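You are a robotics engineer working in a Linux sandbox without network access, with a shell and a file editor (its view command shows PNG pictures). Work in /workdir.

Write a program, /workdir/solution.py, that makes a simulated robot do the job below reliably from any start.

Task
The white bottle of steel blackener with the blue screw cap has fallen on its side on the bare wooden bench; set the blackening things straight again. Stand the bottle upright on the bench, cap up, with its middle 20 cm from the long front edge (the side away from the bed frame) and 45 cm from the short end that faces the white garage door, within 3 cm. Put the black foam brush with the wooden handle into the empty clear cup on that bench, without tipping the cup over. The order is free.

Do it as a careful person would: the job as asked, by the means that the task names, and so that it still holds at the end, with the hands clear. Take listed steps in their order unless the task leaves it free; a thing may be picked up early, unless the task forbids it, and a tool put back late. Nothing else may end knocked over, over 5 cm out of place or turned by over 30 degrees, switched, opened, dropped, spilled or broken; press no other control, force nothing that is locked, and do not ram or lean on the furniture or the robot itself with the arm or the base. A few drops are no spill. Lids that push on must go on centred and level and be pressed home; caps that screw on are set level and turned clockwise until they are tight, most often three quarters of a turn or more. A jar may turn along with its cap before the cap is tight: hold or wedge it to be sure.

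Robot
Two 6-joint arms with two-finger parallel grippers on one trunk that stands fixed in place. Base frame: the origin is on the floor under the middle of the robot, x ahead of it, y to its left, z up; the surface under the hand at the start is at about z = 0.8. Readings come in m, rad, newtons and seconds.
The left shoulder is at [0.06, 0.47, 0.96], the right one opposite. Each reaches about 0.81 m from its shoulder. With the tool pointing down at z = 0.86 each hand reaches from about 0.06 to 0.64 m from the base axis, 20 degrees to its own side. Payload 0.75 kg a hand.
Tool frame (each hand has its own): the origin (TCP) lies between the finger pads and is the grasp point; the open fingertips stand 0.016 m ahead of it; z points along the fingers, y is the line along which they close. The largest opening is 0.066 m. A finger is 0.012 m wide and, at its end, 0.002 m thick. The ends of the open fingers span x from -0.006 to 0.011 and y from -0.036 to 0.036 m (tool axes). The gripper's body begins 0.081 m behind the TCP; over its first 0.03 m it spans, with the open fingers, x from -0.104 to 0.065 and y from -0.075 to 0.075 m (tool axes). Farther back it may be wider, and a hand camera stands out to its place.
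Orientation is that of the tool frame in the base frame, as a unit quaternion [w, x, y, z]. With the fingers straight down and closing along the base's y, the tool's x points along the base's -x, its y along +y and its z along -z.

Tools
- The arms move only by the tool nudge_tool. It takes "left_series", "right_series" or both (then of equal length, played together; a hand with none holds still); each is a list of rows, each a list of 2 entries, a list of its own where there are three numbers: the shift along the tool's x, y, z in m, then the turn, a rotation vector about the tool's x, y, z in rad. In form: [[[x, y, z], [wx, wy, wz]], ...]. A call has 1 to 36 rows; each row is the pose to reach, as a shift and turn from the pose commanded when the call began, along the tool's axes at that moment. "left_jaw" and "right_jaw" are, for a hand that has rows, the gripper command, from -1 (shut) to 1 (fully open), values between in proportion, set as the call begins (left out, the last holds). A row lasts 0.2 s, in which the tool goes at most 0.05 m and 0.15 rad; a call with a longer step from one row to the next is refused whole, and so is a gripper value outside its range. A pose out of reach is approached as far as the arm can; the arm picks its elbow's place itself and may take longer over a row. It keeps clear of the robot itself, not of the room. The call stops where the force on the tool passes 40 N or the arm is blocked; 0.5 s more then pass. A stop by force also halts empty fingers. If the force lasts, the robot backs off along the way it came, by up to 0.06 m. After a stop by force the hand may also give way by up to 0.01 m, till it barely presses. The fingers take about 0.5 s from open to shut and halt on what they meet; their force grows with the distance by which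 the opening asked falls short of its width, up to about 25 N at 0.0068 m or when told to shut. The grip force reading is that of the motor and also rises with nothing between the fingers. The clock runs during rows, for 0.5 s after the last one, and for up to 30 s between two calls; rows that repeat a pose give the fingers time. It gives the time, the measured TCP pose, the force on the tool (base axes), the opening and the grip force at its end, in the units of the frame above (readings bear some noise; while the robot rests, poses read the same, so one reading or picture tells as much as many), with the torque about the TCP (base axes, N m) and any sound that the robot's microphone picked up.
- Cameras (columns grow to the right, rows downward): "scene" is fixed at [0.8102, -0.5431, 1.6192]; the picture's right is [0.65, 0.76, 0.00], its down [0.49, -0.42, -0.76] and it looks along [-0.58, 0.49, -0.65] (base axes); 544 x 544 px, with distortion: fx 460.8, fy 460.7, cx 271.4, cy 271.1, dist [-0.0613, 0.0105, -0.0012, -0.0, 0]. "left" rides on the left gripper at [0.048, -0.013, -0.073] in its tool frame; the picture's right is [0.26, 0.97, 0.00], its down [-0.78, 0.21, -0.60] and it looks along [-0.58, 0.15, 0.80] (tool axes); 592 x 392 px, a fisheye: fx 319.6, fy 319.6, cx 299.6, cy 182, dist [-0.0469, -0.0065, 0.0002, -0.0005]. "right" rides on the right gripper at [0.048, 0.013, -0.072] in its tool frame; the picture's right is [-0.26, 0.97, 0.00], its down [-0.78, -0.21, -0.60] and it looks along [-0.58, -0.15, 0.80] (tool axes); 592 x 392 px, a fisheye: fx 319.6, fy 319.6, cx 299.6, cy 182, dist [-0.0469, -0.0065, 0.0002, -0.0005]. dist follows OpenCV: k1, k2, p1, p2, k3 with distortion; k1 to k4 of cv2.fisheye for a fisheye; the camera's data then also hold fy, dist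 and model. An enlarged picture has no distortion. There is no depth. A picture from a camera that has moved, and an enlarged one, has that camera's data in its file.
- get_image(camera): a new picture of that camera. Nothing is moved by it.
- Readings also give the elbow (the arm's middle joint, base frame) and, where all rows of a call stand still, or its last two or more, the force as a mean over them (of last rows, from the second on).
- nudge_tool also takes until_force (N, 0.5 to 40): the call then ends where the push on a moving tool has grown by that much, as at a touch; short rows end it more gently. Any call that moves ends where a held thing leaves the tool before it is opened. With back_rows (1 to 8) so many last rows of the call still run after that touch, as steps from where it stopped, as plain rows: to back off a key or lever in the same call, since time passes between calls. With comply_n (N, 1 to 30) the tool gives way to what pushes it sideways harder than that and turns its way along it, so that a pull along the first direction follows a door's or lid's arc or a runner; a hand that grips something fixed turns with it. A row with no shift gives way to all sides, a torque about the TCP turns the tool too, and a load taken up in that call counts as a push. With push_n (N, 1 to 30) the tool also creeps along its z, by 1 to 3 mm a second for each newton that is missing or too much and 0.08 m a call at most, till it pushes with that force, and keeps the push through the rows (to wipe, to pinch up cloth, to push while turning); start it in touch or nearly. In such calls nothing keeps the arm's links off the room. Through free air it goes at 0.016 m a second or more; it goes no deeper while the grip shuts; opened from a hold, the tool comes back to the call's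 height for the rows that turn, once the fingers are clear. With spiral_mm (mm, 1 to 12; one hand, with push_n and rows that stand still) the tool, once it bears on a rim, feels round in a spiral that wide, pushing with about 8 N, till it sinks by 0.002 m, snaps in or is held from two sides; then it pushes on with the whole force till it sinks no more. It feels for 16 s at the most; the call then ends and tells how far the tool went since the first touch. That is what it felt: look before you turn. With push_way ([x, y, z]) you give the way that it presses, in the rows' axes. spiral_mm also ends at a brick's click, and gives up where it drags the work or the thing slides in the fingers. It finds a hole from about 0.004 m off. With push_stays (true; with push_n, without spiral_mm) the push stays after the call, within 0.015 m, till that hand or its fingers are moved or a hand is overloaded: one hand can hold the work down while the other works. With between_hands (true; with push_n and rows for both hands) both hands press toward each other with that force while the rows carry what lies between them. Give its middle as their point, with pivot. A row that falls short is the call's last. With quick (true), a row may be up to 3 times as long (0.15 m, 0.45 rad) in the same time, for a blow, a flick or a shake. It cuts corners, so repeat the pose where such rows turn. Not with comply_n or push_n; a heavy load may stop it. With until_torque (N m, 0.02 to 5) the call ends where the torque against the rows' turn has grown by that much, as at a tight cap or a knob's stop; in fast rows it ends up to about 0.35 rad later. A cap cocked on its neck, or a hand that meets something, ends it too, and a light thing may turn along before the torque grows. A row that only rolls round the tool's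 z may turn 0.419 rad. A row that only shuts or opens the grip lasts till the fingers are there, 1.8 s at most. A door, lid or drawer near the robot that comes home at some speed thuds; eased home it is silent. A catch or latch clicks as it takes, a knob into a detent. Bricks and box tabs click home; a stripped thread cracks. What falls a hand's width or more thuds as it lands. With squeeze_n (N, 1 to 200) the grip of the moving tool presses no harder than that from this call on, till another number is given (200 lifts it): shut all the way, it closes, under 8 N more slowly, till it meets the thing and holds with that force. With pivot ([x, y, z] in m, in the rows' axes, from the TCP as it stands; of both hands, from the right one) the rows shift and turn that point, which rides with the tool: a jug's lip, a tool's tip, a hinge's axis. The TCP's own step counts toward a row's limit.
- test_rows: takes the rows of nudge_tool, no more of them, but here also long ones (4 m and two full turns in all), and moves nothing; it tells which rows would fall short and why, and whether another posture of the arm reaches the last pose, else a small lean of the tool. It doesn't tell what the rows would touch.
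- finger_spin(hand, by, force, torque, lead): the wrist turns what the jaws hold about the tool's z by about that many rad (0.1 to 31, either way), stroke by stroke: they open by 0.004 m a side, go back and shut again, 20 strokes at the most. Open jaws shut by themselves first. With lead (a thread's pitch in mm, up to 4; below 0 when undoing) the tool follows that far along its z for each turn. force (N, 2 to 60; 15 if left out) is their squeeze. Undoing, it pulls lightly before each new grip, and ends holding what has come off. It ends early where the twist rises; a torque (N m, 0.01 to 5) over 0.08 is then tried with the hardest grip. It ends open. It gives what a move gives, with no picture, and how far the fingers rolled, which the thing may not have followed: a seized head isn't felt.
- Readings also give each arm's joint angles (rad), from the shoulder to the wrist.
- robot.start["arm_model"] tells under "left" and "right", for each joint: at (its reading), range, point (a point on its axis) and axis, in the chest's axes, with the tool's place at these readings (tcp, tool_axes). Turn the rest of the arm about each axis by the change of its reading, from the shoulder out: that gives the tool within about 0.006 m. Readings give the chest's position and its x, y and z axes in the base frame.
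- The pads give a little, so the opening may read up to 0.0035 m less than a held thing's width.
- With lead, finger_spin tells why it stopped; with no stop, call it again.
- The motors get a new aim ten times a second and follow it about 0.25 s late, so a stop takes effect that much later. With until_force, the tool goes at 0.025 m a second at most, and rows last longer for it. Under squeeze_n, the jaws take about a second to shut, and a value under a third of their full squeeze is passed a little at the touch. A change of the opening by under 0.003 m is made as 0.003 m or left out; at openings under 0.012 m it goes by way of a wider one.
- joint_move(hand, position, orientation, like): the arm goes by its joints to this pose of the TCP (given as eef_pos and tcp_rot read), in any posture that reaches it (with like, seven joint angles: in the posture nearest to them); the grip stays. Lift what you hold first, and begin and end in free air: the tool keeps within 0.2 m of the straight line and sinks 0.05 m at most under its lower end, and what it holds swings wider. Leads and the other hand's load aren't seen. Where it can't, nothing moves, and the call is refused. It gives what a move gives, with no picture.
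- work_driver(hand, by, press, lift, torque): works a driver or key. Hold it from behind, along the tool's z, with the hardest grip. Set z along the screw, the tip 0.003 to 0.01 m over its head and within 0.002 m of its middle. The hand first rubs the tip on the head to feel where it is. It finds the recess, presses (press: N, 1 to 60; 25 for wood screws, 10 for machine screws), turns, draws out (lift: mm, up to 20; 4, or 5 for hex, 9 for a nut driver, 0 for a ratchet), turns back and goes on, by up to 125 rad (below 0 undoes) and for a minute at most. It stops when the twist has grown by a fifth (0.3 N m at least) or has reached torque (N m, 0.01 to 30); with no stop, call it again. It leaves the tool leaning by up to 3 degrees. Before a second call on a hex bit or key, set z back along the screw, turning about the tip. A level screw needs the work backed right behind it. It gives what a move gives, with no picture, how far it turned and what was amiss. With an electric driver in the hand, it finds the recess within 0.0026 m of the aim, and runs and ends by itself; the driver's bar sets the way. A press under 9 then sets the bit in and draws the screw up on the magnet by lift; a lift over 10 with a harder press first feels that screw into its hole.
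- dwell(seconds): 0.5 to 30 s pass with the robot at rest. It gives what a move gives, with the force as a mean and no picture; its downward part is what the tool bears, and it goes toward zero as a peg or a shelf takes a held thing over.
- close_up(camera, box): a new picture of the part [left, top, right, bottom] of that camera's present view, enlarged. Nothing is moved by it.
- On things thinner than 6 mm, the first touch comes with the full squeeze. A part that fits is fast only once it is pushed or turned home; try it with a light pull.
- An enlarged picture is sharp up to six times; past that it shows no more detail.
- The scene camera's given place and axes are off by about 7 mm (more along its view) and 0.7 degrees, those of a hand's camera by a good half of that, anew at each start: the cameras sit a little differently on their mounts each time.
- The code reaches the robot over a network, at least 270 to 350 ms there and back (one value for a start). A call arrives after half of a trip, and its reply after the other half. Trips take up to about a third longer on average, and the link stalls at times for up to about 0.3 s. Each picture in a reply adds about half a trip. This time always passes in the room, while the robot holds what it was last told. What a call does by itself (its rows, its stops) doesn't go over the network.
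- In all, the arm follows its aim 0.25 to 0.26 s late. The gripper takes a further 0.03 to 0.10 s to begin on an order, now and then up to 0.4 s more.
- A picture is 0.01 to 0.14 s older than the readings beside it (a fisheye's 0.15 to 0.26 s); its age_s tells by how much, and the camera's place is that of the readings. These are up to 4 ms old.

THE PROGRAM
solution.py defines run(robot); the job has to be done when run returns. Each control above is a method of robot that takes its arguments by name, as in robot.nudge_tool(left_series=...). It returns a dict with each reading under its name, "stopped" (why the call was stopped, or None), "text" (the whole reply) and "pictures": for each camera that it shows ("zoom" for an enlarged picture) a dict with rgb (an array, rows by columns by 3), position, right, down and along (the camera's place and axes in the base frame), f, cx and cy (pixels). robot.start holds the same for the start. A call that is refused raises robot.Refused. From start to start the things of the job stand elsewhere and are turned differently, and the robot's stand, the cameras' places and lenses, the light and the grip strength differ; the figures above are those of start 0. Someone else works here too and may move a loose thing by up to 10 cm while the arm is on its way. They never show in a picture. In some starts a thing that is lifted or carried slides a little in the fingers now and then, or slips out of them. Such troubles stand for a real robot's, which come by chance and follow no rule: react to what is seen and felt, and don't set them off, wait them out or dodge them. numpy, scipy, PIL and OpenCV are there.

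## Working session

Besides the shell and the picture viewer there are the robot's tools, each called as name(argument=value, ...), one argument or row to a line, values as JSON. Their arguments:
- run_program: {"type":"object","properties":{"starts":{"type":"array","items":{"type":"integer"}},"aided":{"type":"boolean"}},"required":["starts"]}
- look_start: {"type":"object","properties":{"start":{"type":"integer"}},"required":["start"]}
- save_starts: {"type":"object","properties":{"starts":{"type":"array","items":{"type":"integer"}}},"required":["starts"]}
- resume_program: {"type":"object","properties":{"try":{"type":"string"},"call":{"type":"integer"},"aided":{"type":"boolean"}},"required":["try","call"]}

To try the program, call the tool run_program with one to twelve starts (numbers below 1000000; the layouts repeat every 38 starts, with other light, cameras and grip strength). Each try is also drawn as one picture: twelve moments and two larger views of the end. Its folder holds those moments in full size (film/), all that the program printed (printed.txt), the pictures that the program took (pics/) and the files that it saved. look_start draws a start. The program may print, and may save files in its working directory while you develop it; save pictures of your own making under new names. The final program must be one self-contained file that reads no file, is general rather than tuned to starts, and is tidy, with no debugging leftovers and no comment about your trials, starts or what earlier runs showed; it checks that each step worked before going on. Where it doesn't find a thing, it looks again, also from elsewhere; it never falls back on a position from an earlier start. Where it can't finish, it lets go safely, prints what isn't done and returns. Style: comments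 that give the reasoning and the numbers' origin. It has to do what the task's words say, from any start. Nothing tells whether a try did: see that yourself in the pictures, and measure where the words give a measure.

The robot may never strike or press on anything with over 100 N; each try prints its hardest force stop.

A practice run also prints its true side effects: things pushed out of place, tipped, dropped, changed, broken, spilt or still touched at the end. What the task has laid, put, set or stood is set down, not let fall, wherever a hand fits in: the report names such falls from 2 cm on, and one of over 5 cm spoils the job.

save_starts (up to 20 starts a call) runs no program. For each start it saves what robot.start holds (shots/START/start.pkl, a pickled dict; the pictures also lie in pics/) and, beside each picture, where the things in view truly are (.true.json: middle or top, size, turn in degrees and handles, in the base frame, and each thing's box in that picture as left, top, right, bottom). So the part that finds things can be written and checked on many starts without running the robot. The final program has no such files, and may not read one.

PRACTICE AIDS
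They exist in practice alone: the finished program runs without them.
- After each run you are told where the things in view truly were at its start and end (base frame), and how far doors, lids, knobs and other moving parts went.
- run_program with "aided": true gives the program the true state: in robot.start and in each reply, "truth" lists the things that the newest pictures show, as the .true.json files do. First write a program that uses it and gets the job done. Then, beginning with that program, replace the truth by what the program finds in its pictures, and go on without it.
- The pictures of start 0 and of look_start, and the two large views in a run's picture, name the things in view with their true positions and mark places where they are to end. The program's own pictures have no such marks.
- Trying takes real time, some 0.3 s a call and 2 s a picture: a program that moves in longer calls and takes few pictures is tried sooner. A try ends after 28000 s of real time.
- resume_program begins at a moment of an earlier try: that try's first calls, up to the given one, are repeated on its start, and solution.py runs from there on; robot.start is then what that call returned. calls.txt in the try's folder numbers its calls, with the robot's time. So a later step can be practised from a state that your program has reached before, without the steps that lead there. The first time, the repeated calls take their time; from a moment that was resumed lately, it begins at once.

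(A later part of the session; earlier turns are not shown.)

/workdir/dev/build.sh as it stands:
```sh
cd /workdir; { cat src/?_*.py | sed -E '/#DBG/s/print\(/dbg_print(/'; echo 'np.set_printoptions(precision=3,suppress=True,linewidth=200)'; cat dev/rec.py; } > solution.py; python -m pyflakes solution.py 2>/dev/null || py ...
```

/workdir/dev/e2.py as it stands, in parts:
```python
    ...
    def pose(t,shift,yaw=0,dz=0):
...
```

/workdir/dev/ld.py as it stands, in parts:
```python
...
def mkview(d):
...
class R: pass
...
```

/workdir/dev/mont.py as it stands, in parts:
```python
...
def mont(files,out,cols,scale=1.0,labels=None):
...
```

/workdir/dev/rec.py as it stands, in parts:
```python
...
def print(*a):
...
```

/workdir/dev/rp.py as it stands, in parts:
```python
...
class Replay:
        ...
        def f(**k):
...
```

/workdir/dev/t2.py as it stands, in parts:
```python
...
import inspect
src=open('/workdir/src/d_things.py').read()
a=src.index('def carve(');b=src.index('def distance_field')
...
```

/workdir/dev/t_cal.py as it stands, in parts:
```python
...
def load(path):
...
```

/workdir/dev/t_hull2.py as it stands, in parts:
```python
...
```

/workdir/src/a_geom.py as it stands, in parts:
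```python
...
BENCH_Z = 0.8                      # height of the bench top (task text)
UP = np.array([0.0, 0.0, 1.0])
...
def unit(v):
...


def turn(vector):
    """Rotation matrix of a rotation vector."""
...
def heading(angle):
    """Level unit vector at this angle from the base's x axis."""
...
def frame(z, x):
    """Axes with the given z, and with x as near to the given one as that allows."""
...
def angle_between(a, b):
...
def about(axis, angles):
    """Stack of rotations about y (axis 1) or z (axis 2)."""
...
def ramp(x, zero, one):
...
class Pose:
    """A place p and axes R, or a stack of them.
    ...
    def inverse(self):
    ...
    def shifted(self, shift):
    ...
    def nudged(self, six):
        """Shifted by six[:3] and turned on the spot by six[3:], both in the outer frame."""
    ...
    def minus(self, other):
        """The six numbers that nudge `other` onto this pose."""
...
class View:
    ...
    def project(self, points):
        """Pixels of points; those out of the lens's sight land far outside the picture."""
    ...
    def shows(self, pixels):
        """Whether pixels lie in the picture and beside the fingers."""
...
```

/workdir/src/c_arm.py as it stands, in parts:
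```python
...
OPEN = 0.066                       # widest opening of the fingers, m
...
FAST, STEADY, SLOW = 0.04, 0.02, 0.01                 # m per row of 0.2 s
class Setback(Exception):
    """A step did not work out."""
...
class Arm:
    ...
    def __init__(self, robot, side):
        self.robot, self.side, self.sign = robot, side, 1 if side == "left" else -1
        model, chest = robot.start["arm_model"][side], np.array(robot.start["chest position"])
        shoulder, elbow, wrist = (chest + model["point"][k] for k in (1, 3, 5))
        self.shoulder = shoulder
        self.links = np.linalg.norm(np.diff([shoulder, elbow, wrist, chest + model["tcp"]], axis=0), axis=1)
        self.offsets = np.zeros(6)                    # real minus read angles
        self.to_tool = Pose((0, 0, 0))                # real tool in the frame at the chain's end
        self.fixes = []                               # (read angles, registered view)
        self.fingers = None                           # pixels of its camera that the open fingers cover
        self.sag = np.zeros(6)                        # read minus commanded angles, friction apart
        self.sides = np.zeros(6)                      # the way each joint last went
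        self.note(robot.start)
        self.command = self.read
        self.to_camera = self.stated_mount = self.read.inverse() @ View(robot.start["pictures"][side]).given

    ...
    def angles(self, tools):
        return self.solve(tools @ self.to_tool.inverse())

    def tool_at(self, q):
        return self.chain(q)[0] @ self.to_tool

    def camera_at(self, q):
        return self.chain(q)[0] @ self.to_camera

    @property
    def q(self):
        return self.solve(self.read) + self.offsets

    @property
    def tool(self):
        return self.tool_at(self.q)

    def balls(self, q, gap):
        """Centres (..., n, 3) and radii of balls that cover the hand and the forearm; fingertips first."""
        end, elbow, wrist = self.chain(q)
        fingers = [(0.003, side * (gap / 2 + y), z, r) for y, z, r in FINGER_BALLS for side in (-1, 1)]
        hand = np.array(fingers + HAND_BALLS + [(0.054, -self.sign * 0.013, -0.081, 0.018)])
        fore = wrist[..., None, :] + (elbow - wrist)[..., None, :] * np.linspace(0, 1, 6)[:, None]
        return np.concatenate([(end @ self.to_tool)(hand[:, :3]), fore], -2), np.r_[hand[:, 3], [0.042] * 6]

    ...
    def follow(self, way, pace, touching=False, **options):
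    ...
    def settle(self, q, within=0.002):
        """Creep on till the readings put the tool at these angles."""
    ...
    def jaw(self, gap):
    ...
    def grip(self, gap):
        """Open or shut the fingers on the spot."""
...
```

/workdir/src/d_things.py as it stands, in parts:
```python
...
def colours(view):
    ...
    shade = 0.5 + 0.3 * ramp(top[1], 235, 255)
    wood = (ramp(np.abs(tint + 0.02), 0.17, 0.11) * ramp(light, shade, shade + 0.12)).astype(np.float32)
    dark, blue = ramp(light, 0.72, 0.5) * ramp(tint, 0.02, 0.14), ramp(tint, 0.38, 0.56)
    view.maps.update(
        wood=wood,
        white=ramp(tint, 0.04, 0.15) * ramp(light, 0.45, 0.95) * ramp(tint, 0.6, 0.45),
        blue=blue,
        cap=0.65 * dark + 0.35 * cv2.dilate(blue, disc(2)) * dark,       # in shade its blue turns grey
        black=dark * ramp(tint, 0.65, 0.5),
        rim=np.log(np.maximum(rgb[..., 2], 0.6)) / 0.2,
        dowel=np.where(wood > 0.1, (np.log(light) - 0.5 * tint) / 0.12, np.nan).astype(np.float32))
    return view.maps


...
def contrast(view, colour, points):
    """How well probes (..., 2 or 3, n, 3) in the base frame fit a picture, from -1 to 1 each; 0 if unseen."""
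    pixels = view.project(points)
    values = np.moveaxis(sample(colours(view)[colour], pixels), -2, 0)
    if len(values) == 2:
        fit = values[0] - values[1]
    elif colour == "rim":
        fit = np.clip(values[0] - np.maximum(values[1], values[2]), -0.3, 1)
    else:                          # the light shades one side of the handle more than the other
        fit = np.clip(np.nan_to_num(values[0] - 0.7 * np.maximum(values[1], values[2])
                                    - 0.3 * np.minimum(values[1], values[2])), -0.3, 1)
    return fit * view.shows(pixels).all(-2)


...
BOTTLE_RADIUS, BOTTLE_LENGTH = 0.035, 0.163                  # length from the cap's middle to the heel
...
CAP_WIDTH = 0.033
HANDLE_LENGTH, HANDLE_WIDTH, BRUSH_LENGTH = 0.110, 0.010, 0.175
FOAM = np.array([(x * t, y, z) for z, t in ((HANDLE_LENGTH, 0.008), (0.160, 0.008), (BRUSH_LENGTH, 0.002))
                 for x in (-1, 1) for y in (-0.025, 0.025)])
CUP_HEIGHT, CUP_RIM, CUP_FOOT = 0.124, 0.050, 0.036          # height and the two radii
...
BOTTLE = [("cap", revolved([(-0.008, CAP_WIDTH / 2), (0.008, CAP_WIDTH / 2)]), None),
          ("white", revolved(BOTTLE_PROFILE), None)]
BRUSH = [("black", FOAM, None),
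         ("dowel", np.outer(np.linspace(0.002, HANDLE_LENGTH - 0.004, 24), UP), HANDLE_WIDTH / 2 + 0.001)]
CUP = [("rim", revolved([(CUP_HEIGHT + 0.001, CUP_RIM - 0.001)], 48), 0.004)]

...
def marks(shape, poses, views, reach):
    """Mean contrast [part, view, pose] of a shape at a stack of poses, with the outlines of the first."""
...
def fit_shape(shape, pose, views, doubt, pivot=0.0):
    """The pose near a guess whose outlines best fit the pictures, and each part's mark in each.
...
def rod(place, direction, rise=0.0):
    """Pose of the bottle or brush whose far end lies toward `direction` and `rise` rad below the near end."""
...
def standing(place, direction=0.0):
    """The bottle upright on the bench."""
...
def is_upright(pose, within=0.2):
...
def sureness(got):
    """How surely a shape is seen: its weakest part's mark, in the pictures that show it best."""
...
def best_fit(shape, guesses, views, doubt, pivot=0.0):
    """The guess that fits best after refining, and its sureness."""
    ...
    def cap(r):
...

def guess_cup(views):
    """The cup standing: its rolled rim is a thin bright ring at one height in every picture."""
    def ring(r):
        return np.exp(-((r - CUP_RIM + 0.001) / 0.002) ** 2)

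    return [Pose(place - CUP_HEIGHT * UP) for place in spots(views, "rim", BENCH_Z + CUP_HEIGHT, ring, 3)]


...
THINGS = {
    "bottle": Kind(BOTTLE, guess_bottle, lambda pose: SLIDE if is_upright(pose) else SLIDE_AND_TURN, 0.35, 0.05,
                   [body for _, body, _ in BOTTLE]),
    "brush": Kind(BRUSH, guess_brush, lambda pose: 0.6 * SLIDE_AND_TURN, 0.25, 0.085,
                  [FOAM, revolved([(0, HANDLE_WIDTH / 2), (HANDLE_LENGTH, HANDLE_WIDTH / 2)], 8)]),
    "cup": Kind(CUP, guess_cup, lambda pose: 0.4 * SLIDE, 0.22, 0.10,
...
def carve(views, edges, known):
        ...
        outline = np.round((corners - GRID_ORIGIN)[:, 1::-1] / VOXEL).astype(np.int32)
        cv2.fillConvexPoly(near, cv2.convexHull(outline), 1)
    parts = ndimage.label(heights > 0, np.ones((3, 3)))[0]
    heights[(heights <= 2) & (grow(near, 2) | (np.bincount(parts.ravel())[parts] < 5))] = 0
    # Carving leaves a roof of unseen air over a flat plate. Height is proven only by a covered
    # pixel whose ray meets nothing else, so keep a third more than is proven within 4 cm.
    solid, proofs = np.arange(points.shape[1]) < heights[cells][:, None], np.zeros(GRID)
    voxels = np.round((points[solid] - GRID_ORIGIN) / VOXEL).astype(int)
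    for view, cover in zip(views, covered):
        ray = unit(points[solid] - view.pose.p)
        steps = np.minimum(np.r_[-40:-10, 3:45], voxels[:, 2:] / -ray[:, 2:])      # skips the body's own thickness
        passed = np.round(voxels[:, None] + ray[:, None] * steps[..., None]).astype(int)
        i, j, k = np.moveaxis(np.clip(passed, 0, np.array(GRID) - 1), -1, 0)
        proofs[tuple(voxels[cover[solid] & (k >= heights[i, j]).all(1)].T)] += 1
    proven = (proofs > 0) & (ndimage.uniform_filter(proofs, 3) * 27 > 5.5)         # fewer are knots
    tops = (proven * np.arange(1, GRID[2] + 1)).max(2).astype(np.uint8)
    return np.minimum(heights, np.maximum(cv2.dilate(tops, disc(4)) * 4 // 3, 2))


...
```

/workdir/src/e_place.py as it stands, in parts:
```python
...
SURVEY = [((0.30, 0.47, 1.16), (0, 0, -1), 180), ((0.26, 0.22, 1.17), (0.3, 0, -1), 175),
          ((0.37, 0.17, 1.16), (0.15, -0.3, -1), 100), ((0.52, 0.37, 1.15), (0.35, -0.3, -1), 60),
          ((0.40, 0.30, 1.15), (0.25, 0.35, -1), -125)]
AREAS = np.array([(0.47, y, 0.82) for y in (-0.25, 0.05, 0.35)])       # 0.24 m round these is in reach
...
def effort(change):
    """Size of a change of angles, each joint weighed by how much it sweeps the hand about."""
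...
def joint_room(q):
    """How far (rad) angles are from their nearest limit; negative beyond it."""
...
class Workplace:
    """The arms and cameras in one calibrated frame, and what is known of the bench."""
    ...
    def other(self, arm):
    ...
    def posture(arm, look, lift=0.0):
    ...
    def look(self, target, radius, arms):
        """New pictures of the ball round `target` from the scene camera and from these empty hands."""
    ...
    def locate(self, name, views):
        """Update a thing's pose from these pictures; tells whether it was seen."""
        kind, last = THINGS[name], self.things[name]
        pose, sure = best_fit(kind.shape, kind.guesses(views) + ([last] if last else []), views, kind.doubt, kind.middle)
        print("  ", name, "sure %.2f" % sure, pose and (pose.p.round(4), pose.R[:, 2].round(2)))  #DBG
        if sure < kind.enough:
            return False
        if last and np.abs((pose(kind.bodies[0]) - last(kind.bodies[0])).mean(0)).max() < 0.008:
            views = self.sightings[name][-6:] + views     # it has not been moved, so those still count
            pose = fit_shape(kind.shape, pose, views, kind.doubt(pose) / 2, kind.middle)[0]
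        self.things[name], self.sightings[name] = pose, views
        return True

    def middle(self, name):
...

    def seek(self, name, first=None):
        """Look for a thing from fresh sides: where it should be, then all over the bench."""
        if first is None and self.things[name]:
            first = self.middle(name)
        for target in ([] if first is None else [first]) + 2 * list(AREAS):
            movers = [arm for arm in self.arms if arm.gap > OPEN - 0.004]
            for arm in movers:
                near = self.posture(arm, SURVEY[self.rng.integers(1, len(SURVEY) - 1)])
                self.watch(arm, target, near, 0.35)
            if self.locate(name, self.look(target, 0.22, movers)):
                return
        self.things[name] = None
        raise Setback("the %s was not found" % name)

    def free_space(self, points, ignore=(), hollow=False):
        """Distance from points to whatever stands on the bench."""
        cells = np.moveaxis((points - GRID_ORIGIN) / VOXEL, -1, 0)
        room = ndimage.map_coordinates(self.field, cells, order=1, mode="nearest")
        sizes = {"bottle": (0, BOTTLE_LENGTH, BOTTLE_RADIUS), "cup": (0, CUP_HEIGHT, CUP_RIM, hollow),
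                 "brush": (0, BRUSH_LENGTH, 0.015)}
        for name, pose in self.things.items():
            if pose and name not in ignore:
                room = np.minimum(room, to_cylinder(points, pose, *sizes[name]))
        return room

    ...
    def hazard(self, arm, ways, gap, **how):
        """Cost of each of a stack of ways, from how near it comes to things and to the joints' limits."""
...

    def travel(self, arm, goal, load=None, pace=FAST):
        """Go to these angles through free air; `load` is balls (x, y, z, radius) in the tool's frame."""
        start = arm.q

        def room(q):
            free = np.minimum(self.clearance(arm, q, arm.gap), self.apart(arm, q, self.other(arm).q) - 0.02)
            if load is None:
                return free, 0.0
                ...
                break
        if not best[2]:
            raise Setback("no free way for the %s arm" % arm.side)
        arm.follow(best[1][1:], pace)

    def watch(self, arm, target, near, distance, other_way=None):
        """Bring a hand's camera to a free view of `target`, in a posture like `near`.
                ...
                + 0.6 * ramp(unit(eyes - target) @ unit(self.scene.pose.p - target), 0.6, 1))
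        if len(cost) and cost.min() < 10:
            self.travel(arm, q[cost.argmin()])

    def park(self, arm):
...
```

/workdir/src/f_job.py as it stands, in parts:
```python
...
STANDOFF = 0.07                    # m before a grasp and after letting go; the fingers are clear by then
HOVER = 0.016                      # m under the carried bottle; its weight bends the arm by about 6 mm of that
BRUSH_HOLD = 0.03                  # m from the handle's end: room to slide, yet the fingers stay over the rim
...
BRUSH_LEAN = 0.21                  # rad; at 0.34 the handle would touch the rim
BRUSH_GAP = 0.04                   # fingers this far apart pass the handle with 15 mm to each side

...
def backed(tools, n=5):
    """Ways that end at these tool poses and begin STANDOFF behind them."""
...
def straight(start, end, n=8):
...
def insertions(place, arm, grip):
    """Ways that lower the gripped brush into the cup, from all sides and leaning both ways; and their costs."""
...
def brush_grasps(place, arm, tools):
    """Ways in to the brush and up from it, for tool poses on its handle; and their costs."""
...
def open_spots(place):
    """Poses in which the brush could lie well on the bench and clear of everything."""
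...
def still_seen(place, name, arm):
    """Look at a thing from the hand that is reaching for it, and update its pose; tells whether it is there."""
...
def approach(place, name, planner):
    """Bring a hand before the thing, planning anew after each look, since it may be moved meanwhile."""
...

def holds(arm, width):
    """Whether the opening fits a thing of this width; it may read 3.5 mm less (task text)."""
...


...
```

View /workdir/dev/o.png

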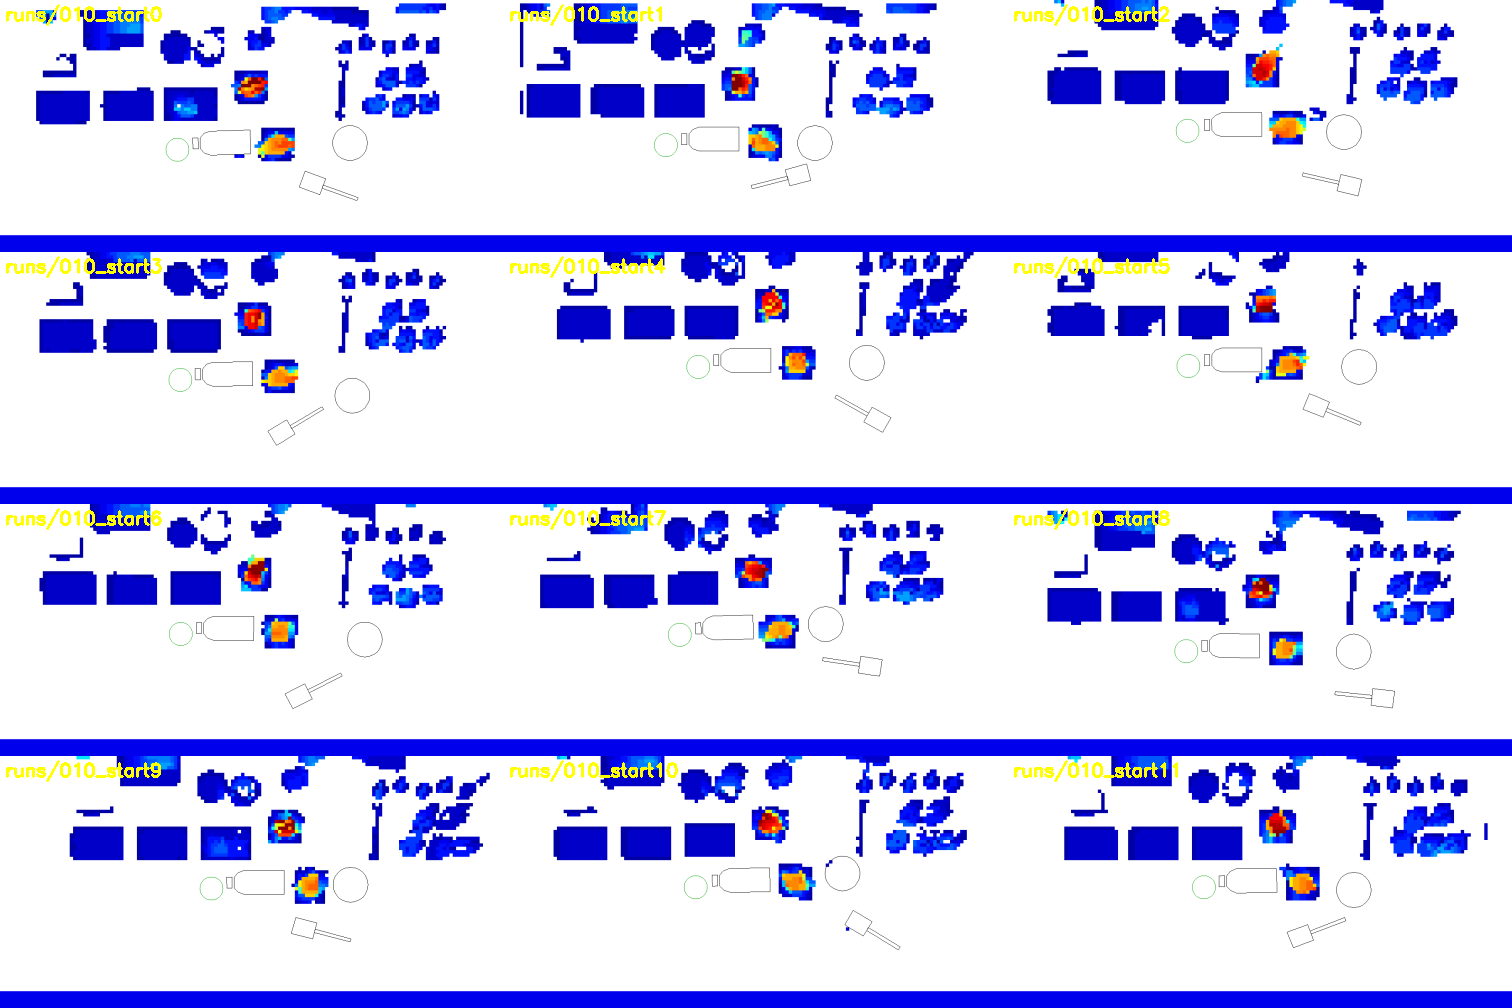

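```bash
cd /workdir; python - <<'E'
p='src/d_things.py';s=open(p).read()
s=s.replace('''        proofs[tuple(voxels[cover[solid] & (k >= heights[i, j]).all(1)].T)] += 1
''','''        alone = (k >= np.where(steps < 0, widened[i, j], heights[i, j])).all(1)
        proofs[tuple(voxels[cover[solid] & alone].T)] += 1
''')
s=s.replace('''    for view, cover in zip(views, covered):
''','''    widened = ndimage.maximum_filter(heights, 5)              # shiny things are carved too thin
    for view, cover in zip(views, covered):
''')
open(p,'w').write(s)
E
python dev/t_hull2.py | tr '\n' ';'
cat >> dev/rp.py <<'E'
def looks(d):
    out=[]
    for n,th,vs in pickle.load(open(d+'/views.pkl','rb')):
        V=[]
        for x in vs:v=mkview(x);v.hidden=x['hidden'];V.append(v)
        out.append((n,{k:p and Pose(*p) for k,p in th.items()},V))
    return out
def showviews(V,cols=4,sc=0.7,labels=None,fn='/workdir/dev/o.png'):
    fs=[]
    for k,v in enumerate(V):cv2.imwrite('/tmp/v%d.png'%k,bgr(v) if isinstance(v,View) else v);fs.append('/tmp/v%d.png'%k)
    mont(fs,fn,cols,sc,labels or [str(k) for k in range(len(V))])
E
cat > dev/t.py <<'E'
exec(open('/workdir/dev/rp.py').read())
V=[]
for d in('runs/012_start0','runs/012_start1'):
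    L=looks(d);V+=[v for v in L[-2][2] if not v.fisheye]+[v for v in L[-1][2] if not v.fisheye][1:]
showviews(V,5,0.55)
E
python dev/t.py
```

```text
runs/010_start0 post1 23 post2 30 plate 2;runs/010_start1 post1 23 post2 32 plate 2;runs/010_start2 post1 23 post2 26 plate 2;runs/010_start3 post1 22 post2 28 plate 2;runs/010_start4 post1 24 post2 25 plate 2;runs/010_start5 post1 24 post2 30 plate 2;runs/010_start6 post1 22 post2 28 plate 2;runs/010_start7 post1 22 post2 28 plate 2;runs/010_start8 post1 23 post2 32 plate 6;runs/010_start9 post1 22 post2 28 plate 4;runs/010_start10 post1 22 post2 29 plate 2;runs/010_start11 post1 22 post2 29 plate 2;runs/008_start23 post1 21 post2 27 plate 2;
```

View /workdir/dev/o.png

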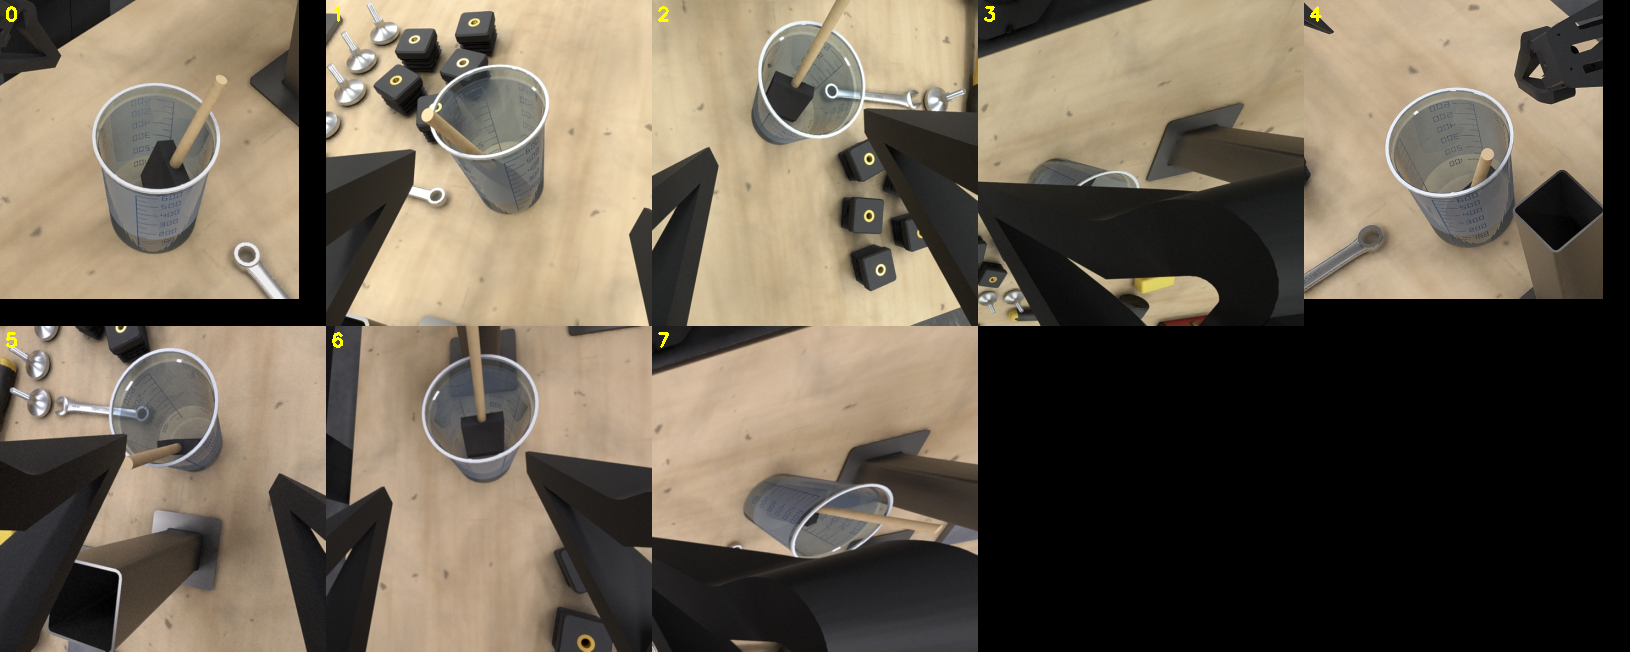

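```bash
cd /workdir; python - <<'E'
p='src/d_things.py';s=open(p).read()
s=s.replace('''        black=dark * ramp(tint, 0.65, 0.5),
''','''        black=dark * ramp(tint, 0.65, 0.5),
        pitch=ramp(light, 0.48, 0.32),                                   # darker than the cup's wall
''')
s=s.replace('''    elif colour == "rim":
''','''    elif colour != "dowel":
''')
s=s.replace('''CUP = [("rim"''','''# Through the cup's mouth the foam and the lower half of the handle show against its grey wall.
BRUSH_IN_CUP = [("pitch", FOAM, None), ("wood", np.outer(np.linspace(0.055, 0.10, 16), UP), HANDLE_WIDTH / 2 + 0.003)]
CUP = [("rim"''')
s=s.replace('''def guess_cup(views):''','''def guess_brush_in(cup, views):
    """The brush with its foam on the cup's floor and its handle on the rim."""
    side, ahead, aside, roll = (a.ravel() for a in np.meshgrid(
        np.radians(np.arange(0, 360, 6)), (0, -0.02, -0.01, 0.01), (0, -0.01, 0.01), (0, np.pi / 2)))
    tips = cup.p + ahead[:, None] * heading(side) + aside[:, None] * heading(side + np.pi / 2) + 0.004 * UP
    down = unit(tips - cup.p - (CUP_RIM - 0.008) * heading(side) - CUP_HEIGHT * UP)
    poses = (rod(tips, np.arctan2(down[:, 1], down[:, 0]), np.arcsin(-down[:, 2]))
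             @ Pose(-BRUSH_LENGTH * UP, about(2, roll)))
    found = []
    for sector in np.arange(12):                              # each shares its outlines
        part = poses[(np.degrees(side).round() // 30 == sector)]
        score = marks(BRUSH_IN_CUP, part, views, 0.005).clip(0).sum(1).prod(0)
        found.append((score.max(), part[score.argmax()]))
    found.sort(key=lambda pair: -pair[0])
    return [pose for _, pose in found[:2]]


def guess_cup(views):''')
open(p,'w').write(s)
E
cat > dev/t_in.py <<'E'
exec(open('/workdir/dev/rp.py').read())
D=np.r_[[0.003]*2,0.001,0.03,0.03,0.3]
for d in sys.argv[1:]:
  for n,th,V in looks(d):
    cup=th['cup']
    if not cup or not any(v.shows(v.project(cup.p+0.1*UP)) for v in V):continue
    t=time.time();g=guess_brush_in(cup,V)
    fits=[fit_shape(BRUSH_IN_CUP,x,V,D,0.11) for x in g];pose,got=max(fits,key=lambda f:sureness(f[1]))
    print(d[5:],n,'%.2f'%sureness(got),got.max(1),pose(0.0875*UP),pose.R[:,2],'%.1f'%(time.time()-t))
E
python dev/t_in.py runs/012_start[01]
```

```text
012_start0 22 0.00 [0.143 0.   ] [ 0.499 -0.21   0.887] [-0.321  0.002 -0.947] 0.1
012_start0 25 0.00 [0.011 0.   ] [ 0.499 -0.21   0.887] [-0.338 -0.021 -0.941] 0.1
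012_start0 29 -0.00 [-0.004  0.   ] [ 0.494 -0.195  0.887] [-0.256 -0.209 -0.944] 0.1
012_start0 32 -0.06 [-0.057  0.   ] [ 0.496 -0.194  0.888] [-0.202 -0.267 -0.942] 0.1
012_start0 35 -0.01 [ 0.    -0.006] [ 0.494 -0.196  0.887] [-0.278 -0.174 -0.945] 0.1
012_start0 39 -0.03 [-0.035 -0.009] [ 0.5   -0.198  0.886] [-0.295 -0.068 -0.953] 0.1
012_start0 44 0.00 [0.    0.298] [ 0.496 -0.188  0.886] [-0.193 -0.266 -0.944] 0.1
012_start0 49 0.00 [0.    0.269] [ 0.498 -0.19   0.886] [-0.253 -0.221 -0.942] 0.1
012_start0 56 0.00 [0.    0.112] [ 0.498 -0.218  0.887] [-0.281  0.18  -0.943] 0.2
012_start0 60 0.00 [0.001 0.118] [ 0.48  -0.225  0.881] [-0.34   0.344 -0.875] 0.1
012_start0 63 0.00 [0.    0.008] [ 0.498 -0.208  0.887] [-0.324 -0.062 -0.944] 0.1
012_start0 67 0.00 [0.    0.092] [ 0.479 -0.226  0.881] [-0.355  0.33  -0.875] 0.1
012_start0 74 0.00 [0.  0.3] [ 0.496 -0.19   0.887] [-0.225 -0.174 -0.959] 0.1
012_start0 77 0.01 [0.018 0.06 ] [ 0.492 -0.184  0.888] [-0.116 -0.269 -0.956] 0.1
012_start0 81 0.01 [0.015 0.033] [ 0.494 -0.231  0.889] [-0.133  0.228 -0.964] 0.1
012_start0 84 0.02 [0.015 0.052] [ 0.495 -0.23   0.888] [-0.136  0.222 -0.965] 0.1
012_start0 87 0.00 [0.    0.312] [ 0.479 -0.229  0.881] [-0.313  0.351 -0.883] 0.1
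012_start0 90 0.00 [0.    0.316] [ 0.478 -0.231  0.881] [-0.267  0.431 -0.862] 0.1
012_start0 96 0.00 [0.    0.358] [ 0.499 -0.191  0.89 ] [-0.191 -0.166 -0.967] 0.2
012_start0 109 0.69 [0.695 1.   ] [ 0.473 -0.188  0.888] [-0.114 -0.26  -0.959] 0.3
012_start0 115 0.30 [0.472 1.   ] [ 0.474 -0.188  0.888] [-0.149 -0.242 -0.959] 0.2
012_start1 22 0.01 [0.046 0.009] [ 0.459 -0.075  0.881] [ 0.3   -0.347 -0.889] 0.1
012_start1 25 0.00 [0.056 0.   ] [ 0.5   -0.097  0.887] [-0.292  0.155 -0.944] 0.1
012_start1 29 0.00 [0.001 0.   ] [ 0.496 -0.094  0.886] [-0.332  0.013 -0.943] 0.1
012_start1 32 -0.03 [-0.031  0.   ] [ 0.493 -0.078  0.887] [-0.222 -0.243 -0.944] 0.1
012_start1 36 -0.05 [-0.047  0.   ] [ 0.499 -0.093  0.886] [-0.327 -0.045 -0.944] 0.1
012_start1 42 -0.04 [ 0.    -0.042] [ 0.489 -0.079  0.887] [-0.243 -0.213 -0.946] 0.1
012_start1 66 0.00 [0.007 0.175] [ 0.461 -0.067  0.886] [ 0.157 -0.323 -0.933] 0.1
012_start1 71 0.03 [0.059 0.046] [ 0.464 -0.067  0.884] [ 0.246 -0.345 -0.906] 0.1
012_start1 78 -0.00 [-0.     0.083] [ 0.471 -0.072  0.884] [-0.135 -0.392 -0.91 ] 0.1
012_start1 81 0.00 [0.    0.133] [ 0.477 -0.072  0.885] [-0.089 -0.404 -0.911] 0.1
012_start1 85 0.00 [0.005 0.208] [ 0.474 -0.071  0.884] [-0.166 -0.395 -0.904] 0.1
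012_start1 88 0.00 [0.    0.131] [ 0.473 -0.073  0.882] [-0.201 -0.454 -0.868] 0.1
012_start1 91 0.00 [0.    0.209] [ 0.473 -0.074  0.882] [-0.183 -0.461 -0.868] 0.1
012_start1 94 -0.00 [0.009 0.   ] [ 0.465 -0.06   0.889] [ 0.074 -0.24  -0.968] 0.1
012_start1 101 0.02 [0.027 0.911] [ 0.487 -0.058  0.889] [-0.219 -0.098 -0.971] 0.1
012_start1 116 0.94 [0.959 1.   ] [ 0.472 -0.068  0.888] [ 0.018 -0.286 -0.958] 0.2
012_start1 122 0.11 [0.14 1.  ] [ 0.471 -0.07   0.889] [ 0.085 -0.264 -0.961] 0.2
```

```bash
cd /workdir; python - <<'E'
p='src/e_place.py';s=open(p).read()
s=s.replace('''        kind, last = THINGS[name], self.things[name]
        pose, sure = best_fit(kind.shape, kind.guesses(views) + ([last] if last else []), views, kind.doubt, kind.middle)
''','''        kind, last = THINGS[name], self.things[name]
        pose, sure = best_fit(kind.shape, kind.guesses(views) + ([last] if last else []), views, kind.doubt, kind.middle)
''')
a=s.index('    def seek(');b=s.index('    def free_space(')
s=s[:a]+'''    def locate_in_cup(self, views):
        """Update the cup's pose, and the brush's if it shows in there; tells whether it does."""
        if not self.locate("cup", views):
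            return False
        pose, sure = best_fit(BRUSH_IN_CUP, guess_brush_in(self.things["cup"], views), views,
                              lambda guess: np.array([0.003, 0.003, 0.001, 0.03, 0.03, 0.3]), HANDLE_LENGTH)
        print("   in the cup sure %.2f" % sure)  #DBG
        if sure > 0.15:                               # an empty cup scores about 0
            self.things["brush"] = pose
        return sure > 0.15

    def seek(self, name):
        """Look for a thing from fresh sides: where it should be, then all over the bench."""
        likely = [self.middle(thing) for thing in [name] + ["cup"] * (name == "brush") if self.things[thing]]
        for target in likely + 2 * list(AREAS):
            movers = [arm for arm in self.arms if arm.gap > OPEN - 0.004]
            for arm in movers:
                near = self.posture(arm, SURVEY[self.rng.integers(1, len(SURVEY) - 1)])
                self.watch(arm, target, near, 0.3)
            views = self.look(target, 0.2, movers)
            if name == "brush" and self.locate_in_cup(views) or self.locate(name, views):
                return
        self.things[name] = None
        raise Setback("the %s was not found" % name)

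'''+s[b:]
s=s.replace('''    def travel(self, arm, goal, load=None, pace=FAST):
        """Go to these angles through free air; `load` is balls (x, y, z, radius) in the tool's frame."""''',
'''    def route(self, arm, goal, load=None):
        """A way through free air to these angles, or None; `load` is balls (x, y, z, radius) in the tool's frame."""''')
s=s.replace('''        if not best[2]:
            raise Setback("no free way for the %s arm" % arm.side)
        arm.follow(best[1][1:], pace)
''','''        return best[1][1:] if best[2] else None

    def travel(self, arm, goal, load=None, pace=FAST):
        way = self.route(arm, goal, load)
        if way is None:
            raise Setback("no free way for the %s arm" % arm.side)
        arm.follow(way, pace)
''')
s=s.replace('''        if len(cost) and cost.min() < 10:
            self.travel(arm, q[cost.argmin()])
''','''        for k in np.argsort(cost)[:12:4]:             # if no view can be reached, the present one has to do
            way = self.route(arm, q[k]) if cost[k] < 10 else None
            if way is not None:
                return arm.follow(way, FAST)
''')
open(p,'w').write(s)

p='src/c_arm.py';s=open(p).read()
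s=s.replace('''        self.sag = np.zeros(6) ''','''        self.hold = None                              # the tool's pose in the frame of the thing it grips
        self.sag = np.zeros(6) ''')
s=s.replace('''    def balls(self, q, gap):''','''    @property
    def load(self):
        """Pose of the gripped thing."""
        return self.tool @ self.hold.inverse()

    def balls(self, q, gap):''')
open(p,'w').write(s)

p='src/f_job.py';s=open(p).read()
a=s.index('def holds(')
s=s[:a]+'''def holds(arm, name):
    """Whether the opening fits the gripped end; it may read 3.5 mm less (task text)."""
    width = {"bottle": CAP_WIDTH, "brush": HANDLE_WIDTH}[name]
    return width - 0.005 < arm.gap < width + 0.004


def take(place, name, plan):
    """Reach in by short steps with a look after each, so as not to run into a thing that was moved; then grip."""
    arm, planned = plan.arm, place.things[name]
    arm.follow(plan.inward[:1], SLOW, **arm.jaw(plan.gap))
    for k, q in enumerate(plan.inward[1:], 2):
        on_bench = name == "brush" and k == len(plan.inward)
        arm.follow([q], SLOW, touching=on_bench)
        if not on_bench:
            arm.settle(q, 0.004 if k < len(plan.inward) - 1 else 0.002)
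        # Beyond 6 mm the pads would be half off the cap.
        if not still_seen(place, name, arm) or np.linalg.norm(place.things[name].p - planned.p) > 0.006:
            raise Setback("the %s has been moved" % name)
    print("   at grasp", (arm.tool.minus(arm.tool_at(plan.inward[-1])) * 1e3).round(1))  #DBG
    arm.grip(0)
    print("   gap", arm.gap)  #DBG
    if not holds(arm, name):
        raise Setback("the fingers missed the %s" % name)
    arm.hold, place.things[name] = plan.grip, None


def check_grip(place, name, arm, target, radius):
    """Measure the grip anew with the other cameras, since a thing may turn or slide in it; gives their pictures."""
    part, pivot = (BOTTLE[1], 0.0) if name == "bottle" else (BRUSH[0], BRUSH_HOLD)
    views = place.look(target, radius, [place.other(arm)])
    at = arm.load @ Pose(pivot * UP)
    guesses = [at.nudged(np.r_[0, 0, 0, a * arm.tool.R[:, 1]]) @ Pose((slid - pivot) * UP)
               for a in np.arange(-0.6, 0.61, 0.06) for slid in (0, 0.012)]
    guesses.sort(key=lambda guess: -marks([part], guess[None], views, 0.008).sum())
    pose, sure = best_fit([part], guesses[:2] + [arm.load], views, lambda guess: np.r_[[0.004] * 3, [0.05] * 3], pivot)
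    print("   in hand sure %.2f" % sure, (pose.minus(arm.load) * 1e3).round(0), pose(THINGS[name].middle * UP).round(4), pose.R[:, 2].round(3))  #DBG
    if sure > 0.3:
        arm.hold = pose.inverse() @ arm.tool
    if not holds(arm, name):
        raise Setback("the %s slipped out" % name)
    return views


def let_go(place, name, plan):
    """Open and draw back along the fingers; a thing that was held is taken to rest right below."""
    arm = plan.arm
    if arm.hold:
        lowest = arm.load(np.vstack(THINGS[name].bodies))[:, 2].min()
        place.things[name], arm.hold = arm.load.shifted((BENCH_Z - lowest) * UP), None
    arm.grip(plan.gap)
    way = arm.angles(backed(arm.tool)[::-1])
    if joint_room(way).min() < -0.2:                  # no room behind, so straight up
        way = arm.angles(straight(arm.tool, arm.tool.shifted(STANDOFF * UP)))
    arm.follow(way, STEADY)
    if plan.gap < OPEN:
        arm.grip(OPEN)


def carry_bottle(place, plan):
    """Raise the bottle over the goal, true it up by sight, and set it down."""
    arm = plan.arm
    arm.follow(plan.outward, SLOW * 1.2)
    for _ in range(4):
        check_grip(place, "bottle", arm, plan.target, 0.14)
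        now = arm.load
        lean = angle_between(now.R[:, 2], -UP)
        upright = Pose(standing(place.goal).p + HOVER * UP, turn(lean * unit(np.cross(now.R[:, 2], -UP))) @ now.R)
        if lean < 0.04 and np.linalg.norm(now.p - upright.p) < 0.008:
            break
        # Any turn about the vertical will do, so take the one that suits the arm.
        spins = np.radians(np.arange(-40, 41, 10))
        ways = np.array([arm.angles(straight(now, upright.nudged(np.r_[0, 0, 0, spin * UP])) @ arm.hold) for spin in spins])
        cost = place.hazard(arm, ways, CAP_WIDTH) + np.abs(spins)
        if not np.isfinite(cost.min()):
            break
        arm.follow(ways[cost.argmin()], SLOW)
        arm.settle(ways[cost.argmin(), -1], 0.003)
    if not is_upright(arm.load, 0.25):                # it would topple from about 0.42 rad
        raise Setback("the bottle could not be brought upright")
    # Aiming 1 mm too low leaves it standing for sure, pressed by a few newtons.
    down = arm.tool.shifted((BENCH_Z + BOTTLE_LENGTH - 0.001 - arm.load.p[2]) * UP)
    arm.follow(arm.angles(straight(arm.tool, down)), SLOW / 2, touching=True)
    print("   down", (arm.tool.minus(down) * 1e3).round(1))  #DBG


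def return_bottle(place, plan):
    """Lay the bottle back the way it came."""
    arm = plan.arm
    arm.follow(plan.outward[effort(plan.outward - arm.q).argmin()::-1], SLOW, touching=True)


def brush_load(arm):
    """Balls that cover the gripped brush, in the tool's frame."""
    balls = np.array([(0, 0, z, 0.007) for z in (0.005, 0.04, 0.07, 0.10)]
                     + [(0, y, z, 0.014) for y in (-0.014, 0.014) for z in (0.125, 0.162)])
    return np.c_[arm.hold.inverse()(balls[:, :3]), balls[:, 3]]


def lay_brush(place, arm, way):
    """Carry the brush to the head of a way down to the bench, and lay it there."""
    place.travel(arm, way[0], brush_load(arm), STEADY)
    arm.follow(way[:-1], STEADY)
    arm.settle(way[-2], 0.003)
    arm.follow(way[-1:], SLOW, touching=True)


def carry_brush(place, plan):
    """Bring the brush over the cup, find both anew by sight, and lower it to the cup's floor."""
    arm, way = plan.arm, plan.onward
    arm.follow(plan.outward, STEADY)
    if not plan.final:
        return lay_brush(place, arm, way)
    for _ in range(6):
        if effort(way[0] - arm.q) > 0.1:
            place.travel(arm, way[0], brush_load(arm), STEADY * 1.5)
        arm.settle(way[0], 0.003)
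        if not place.locate("cup", check_grip(place, "brush", arm, place.things["cup"].p + 0.15 * UP, 0.17)):
            place.seek("cup")
        ways, cost = insertions(place, arm, arm.hold)
        cost += 2 * effort(ways[:, 0] - arm.q)
        if not np.isfinite(cost.min()):
            raise Setback("the cup is out of reach with this grip")
        way = ways[cost.argmin()]
        miss = arm.tool.minus(arm.tool_at(way[0]))
        print("   over cup", (miss * 1e3).round(1))  #DBG
        if np.linalg.norm(miss[:3]) < 0.012 and np.linalg.norm(miss[3:]) < 0.1:
            break
    else:
        raise Setback("the brush did not come over the cup")
    arm.follow(way[:2], SLOW)
    arm.settle(way[1], 0.003)
    arm.follow(way[2:], SLOW * 1.5)
    print("   in cup", (arm.tool.minus(arm.tool_at(way[-1])) * 1e3).round(1))  #DBG


def return_brush(place, plan):
    """Lift the brush above the cup's height and lay it on a free spot."""
    arm = plan.arm
    rise = BENCH_Z + CUP_HEIGHT + 0.025 - arm.load(BRUSH_LENGTH * UP)[2]
    if rise > 0 and is_upright(arm.load, 0.6):
        arm.follow(arm.angles(straight(arm.tool, arm.tool.shifted(rise * UP))), STEADY)
    _, ways, cost = brush_grasps(place, arm, open_spots(place) @ plan.grip)
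    cost += 0.4 * effort(ways[:, -1] - arm.q)
    if not np.isfinite(cost).any():
        raise Setback("no free spot for the brush is in reach")
    lay_brush(place, arm, ways[cost.argmin(), ::-1])


def sink(place, name, arm):
    """Lower a held thing straight down till it rests on something."""
    lowest = arm.load(np.vstack(THINGS[name].bodies))[:, 2].min()
    down = arm.tool.shifted((BENCH_Z - lowest) * UP)
    arm.follow(arm.angles(straight(arm.tool, down)), SLOW / 2, touching=True, until_force=20)


def bottle_done(place):
    """Upright, and within half of the task's 3 cm; the rest is for the error of measuring."""
    bottle = place.things["bottle"]
    print("   bottle off", bottle.p - place.goal)  #DBG
    return is_upright(bottle) and np.linalg.norm((bottle.p - place.goal)[:2]) < 0.015


def brush_done(place):
    """The brush is seen on end nowhere but in the cup, and the cup is found only while it stands."""
    return is_upright(place.things["brush"], 0.8)


Job = namedtuple("Job", "aim done plan carry put_back")
JOBS = {"bottle": Job("stand the bottle on its place", bottle_done, plan_bottle, carry_bottle, return_bottle),
        "brush": Job("put the brush into the cup", brush_done, plan_brush, carry_brush, return_brush)}


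def attempt(place, step, *arguments):
    """Run a step and tell whether it came through."""
    try:
        step(place, *arguments)
    except (Setback, place.robot.Refused) as trouble:
        print("Setback:", trouble)
        return False
    return True


def handle(place, name):
    """One try at a thing; however it goes, the hand ends open and drawn back."""
    job = JOBS[name]
    plan = approach(place, name, job.plan)
    if attempt(place, take, name, plan) and not attempt(place, job.carry, plan):
        plan.arm.grip(0)                              # a slip shows once the fingers have shut
        if holds(plan.arm, name) and not attempt(place, job.put_back, plan) and holds(plan.arm, name):
            attempt(place, sink, name, plan.arm)
    let_go(place, name, plan)


def work(place):
    """Go through the jobs until one look at each, with nothing handled since, shows it done; gives those that aren't."""
    tries, confirmed = dict.fromkeys(JOBS, 0), set()
    while True:
        names = [name for name in JOBS if name not in confirmed and tries[name] <= TRIES]
        if not names:
            return [name for name in JOBS if name not in confirmed]
        # A thing that keeps failing waits for the other, which may be in its way.
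        name = min(names, key=lambda name: tries[name] // 3 + 0.5 * (tries[name] > 0 and name == "bottle" and name in checked))
        seen = attempt(place, Workplace.seek, name)
'''
# simpler loop below replaces the draft above
a=s.index('def work(')
s=s[:a]+'''def work(place, undone):
    """Look at each thing and handle it till it is seen done; the last round only looks."""
    tries = dict.fromkeys(JOBS, 0)
    for _ in range(4):
        before = dict(tries)
        for name, job in JOBS.items():
            for last in (False, False, False, False, True):
                seen = attempt(place, Workplace.seek, name)
                undone[name] = not (seen and job.done(place))
                if last or not seen or not undone[name] or tries[name] == MOST_TRIES:
                    break
                tries[name] += 1
                attempt(place, handle, name)
        if tries == before:                           # nothing was touched since these looks
            break


def run(robot):
    undone = dict.fromkeys(JOBS, True)
    place = Workplace(robot)
    if attempt(place, Workplace.survey):
        print("goal", place.goal)  #DBG
        work(place, undone)
        for arm in place.arms:
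            attempt(place, Workplace.park, arm)
    left = [JOBS[name].aim for name in JOBS if undone[name]]
    print("Not done: %s." % "; ".join(left) if left else "Done: the bottle stands on its place and the brush is in the cup.")
'''
s=s.replace('''BRUSH_GAP = 0.04 ''','''MOST_TRIES = 9                     # for each thing; a move, a slip or laying the brush elsewhere takes one each
BRUSH_GAP = 0.04 ''')
open(p,'w').write(s)
E
sh dev/build.sh
```

```text
(no output)
```

run_program(
  starts=[2,3,4,5,6,7],
  aided=true,
)

```text
start 2: the program ran to its end; ended at 275 s after 127 calls; force stops 0; side effects: none; picture: runs/013_start2/film.png
truly, at the start (base frame, m): blackener bottle middle [0.523, 0.167, 0.835], turned 1.0 degrees; foam brush middle [0.356, -0.124, 0.808], turned -102.0 degrees; mixing cup middle [0.506, -0.162, 0.862], turned -167.0 degrees; bottle cap middle [0.523, 0.246, 0.835], turned 1.0 degrees
truly, at the end (base frame, m): blackener bottle middle [0.503, 0.299, 0.884], turned -94.0 degrees; foam brush middle [0.501, -0.134, 0.887], turned -83.0 degrees; mixing cup middle [0.508, -0.16, 0.862], turned -169.0 degrees; bottle cap middle [0.503, 0.299, 0.963], turned -94.0 degrees
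Done: the bottle stands on its place and the brush is in the cup.

start 3: the program ran to its end; ended at 878 s after 412 calls; force stops 0; side effects: none; picture: runs/013_start3/film.png
truly, at the start (base frame, m): blackener bottle middle [0.523, 0.167, 0.835], turned 1.0 degrees; bare bench top top [0.705, 0.085, 0.8], turned -90.0 degrees; foam brush middle [0.377, -0.05, 0.808], turned 121.0 degrees; mixing cup middle [0.462, -0.214, 0.862], turned -105.0 degrees
truly, at the end (base frame, m): blackener bottle middle [0.503, 0.28, 0.884], turned -93.0 degrees; bare bench top top [0.705, 0.085, 0.8], turned -90.0 degrees; foam brush middle [0.484, -0.231, 0.887], turned 135.0 degrees; mixing cup middle [0.462, -0.214, 0.862], turned -105.0 degrees; bottle cap middle [0.503, 0.28, 0.963], turned -93.0 degrees
Setback: the robot stopped: stopped in row 8 (left hand): the held thing left the tool; the commanded pose is now the measured one
Setback: the robot stopped: stopped in row 26 (left hand): the held thing left the tool; the commanded pose is now the measured one
Setback: the bottle has been moved
Setback: the bottle has been moved
Setback: the fingers missed the brush
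Setback: the bottle has been moved
Setback: the bottle has been moved
Setback: the bottle has been moved
Setback: the bottle has been moved
Setback: the bottle has been moved
Not done: stand the bottle on its place.

start 4: the program ran to its end; ended at 354 s after 177 calls; force stops 0; side effects: none; picture: runs/013_start4/film.png
truly, at the start (base frame, m): blackener bottle middle [0.573, 0.117, 0.835], turned 1.0 degrees; bare bench top top [0.755, 0.035, 0.8], turned -90.0 degrees; foam brush middle [0.417, -0.235, 0.808], turned -119.0 degrees; mixing cup middle [0.56, -0.256, 0.862], turned 162.0 degrees
truly, at the end (base frame, m): blackener bottle middle [0.556, 0.247, 0.884], turned -137.0 degrees; bare bench top top [0.755, 0.035, 0.8], turned -90.0 degrees; foam brush middle [0.579, -0.234, 0.888], turned -125.0 degrees; mixing cup middle [0.56, -0.256, 0.862], turned 162.0 degrees; bottle cap middle [0.556, 0.247, 0.963], turned -137.0 degrees
Setback: the brush has been moved
Done: the bottle stands on its place and the brush is in the cup.

start 5: the program ran to its end; ended at 281 s after 129 calls; force stops 0; side effects: none; picture: runs/013_start5/film.png
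truly, at the start (base frame, m): blackener bottle middle [0.573, 0.167, 0.835], turned 1.0 degrees; bare bench top top [0.755, 0.085, 0.8], turned -90.0 degrees; foam brush middle [0.42, -0.132, 0.808], turned 68.0 degrees; mixing cup middle [0.559, -0.206, 0.862], turned 98.0 degrees
truly, at the end (base frame, m): blackener bottle middle [0.555, 0.293, 0.884], turned -102.0 degrees; bare bench top top [0.755, 0.085, 0.8], turned -90.0 degrees; foam brush middle [0.587, -0.208, 0.887], turned 172.0 degrees; mixing cup middle [0.559, -0.206, 0.862], turned 98.0 degrees; bottle cap middle [0.555, 0.293, 0.963], turned -102.0 degrees
Done: the bottle stands on its place and the brush is in the cup.

start 6: the program ran to its end; ended at 250 s after 119 calls; force stops 0; side effects: none; picture: runs/013_start6/film.png
truly, at the start (base frame, m): blackener bottle middle [0.523, 0.167, 0.835], turned 1.0 degrees; bare bench top top [0.705, 0.085, 0.8], turned -90.0 degrees; foam brush middle [0.349, -0.101, 0.808], turned 117.0 degrees; mixing cup middle [0.492, -0.252, 0.862], turned -174.0 degrees; steel centre leg middle [0.515, 0.005, 0.9], turned -90.0 degrees
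truly, at the end (base frame, m): blackener bottle middle [0.508, 0.3, 0.884], turned -92.0 degrees; bare bench top top [0.705, 0.085, 0.8], turned -90.0 degrees; foam brush middle [0.517, -0.264, 0.887], turned 143.0 degrees; mixing cup middle [0.492, -0.252, 0.862], turned -174.0 degrees; bottle cap middle [0.508, 0.3, 0.963], turned -92.0 degrees
Done: the bottle stands on its place and the brush is in the cup.

start 7: the program ran to its end; ended at 615 s after 290 calls; force stops 0; side effects: none; picture: runs/013_start7/film.png
truly, at the start (base frame, m): blackener bottle middle [0.523, 0.167, 0.835], turned 1.0 degrees; bare bench top top [0.705, 0.085, 0.8], turned -90.0 degrees; foam brush middle [0.412, -0.211, 0.808], turned -98.0 degrees; mixing cup middle [0.535, -0.135, 0.862], turned -90.0 degrees
truly, at the end (base frame, m): blackener bottle middle [0.503, 0.308, 0.884], turned -92.0 degrees; bare bench top top [0.705, 0.085, 0.8], turned -90.0 degrees; foam brush middle [0.412, -0.211, 0.808], turned -98.0 degrees; mixing cup middle [0.535, -0.135, 0.862], turned -90.0 degrees; bottle cap middle [0.503, 0.308, 0.963], turned -92.0 degrees
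Setback: the brush has been moved
Setback: the brush has been moved
Setback: the brush has been moved
Setback: the brush has been moved
Setback: the brush has been moved
Setback: the brush has been moved
Setback: the brush has been moved
Setback: the brush has been moved
Setback: the brush has been moved
Not done: put the brush into the cup.
```

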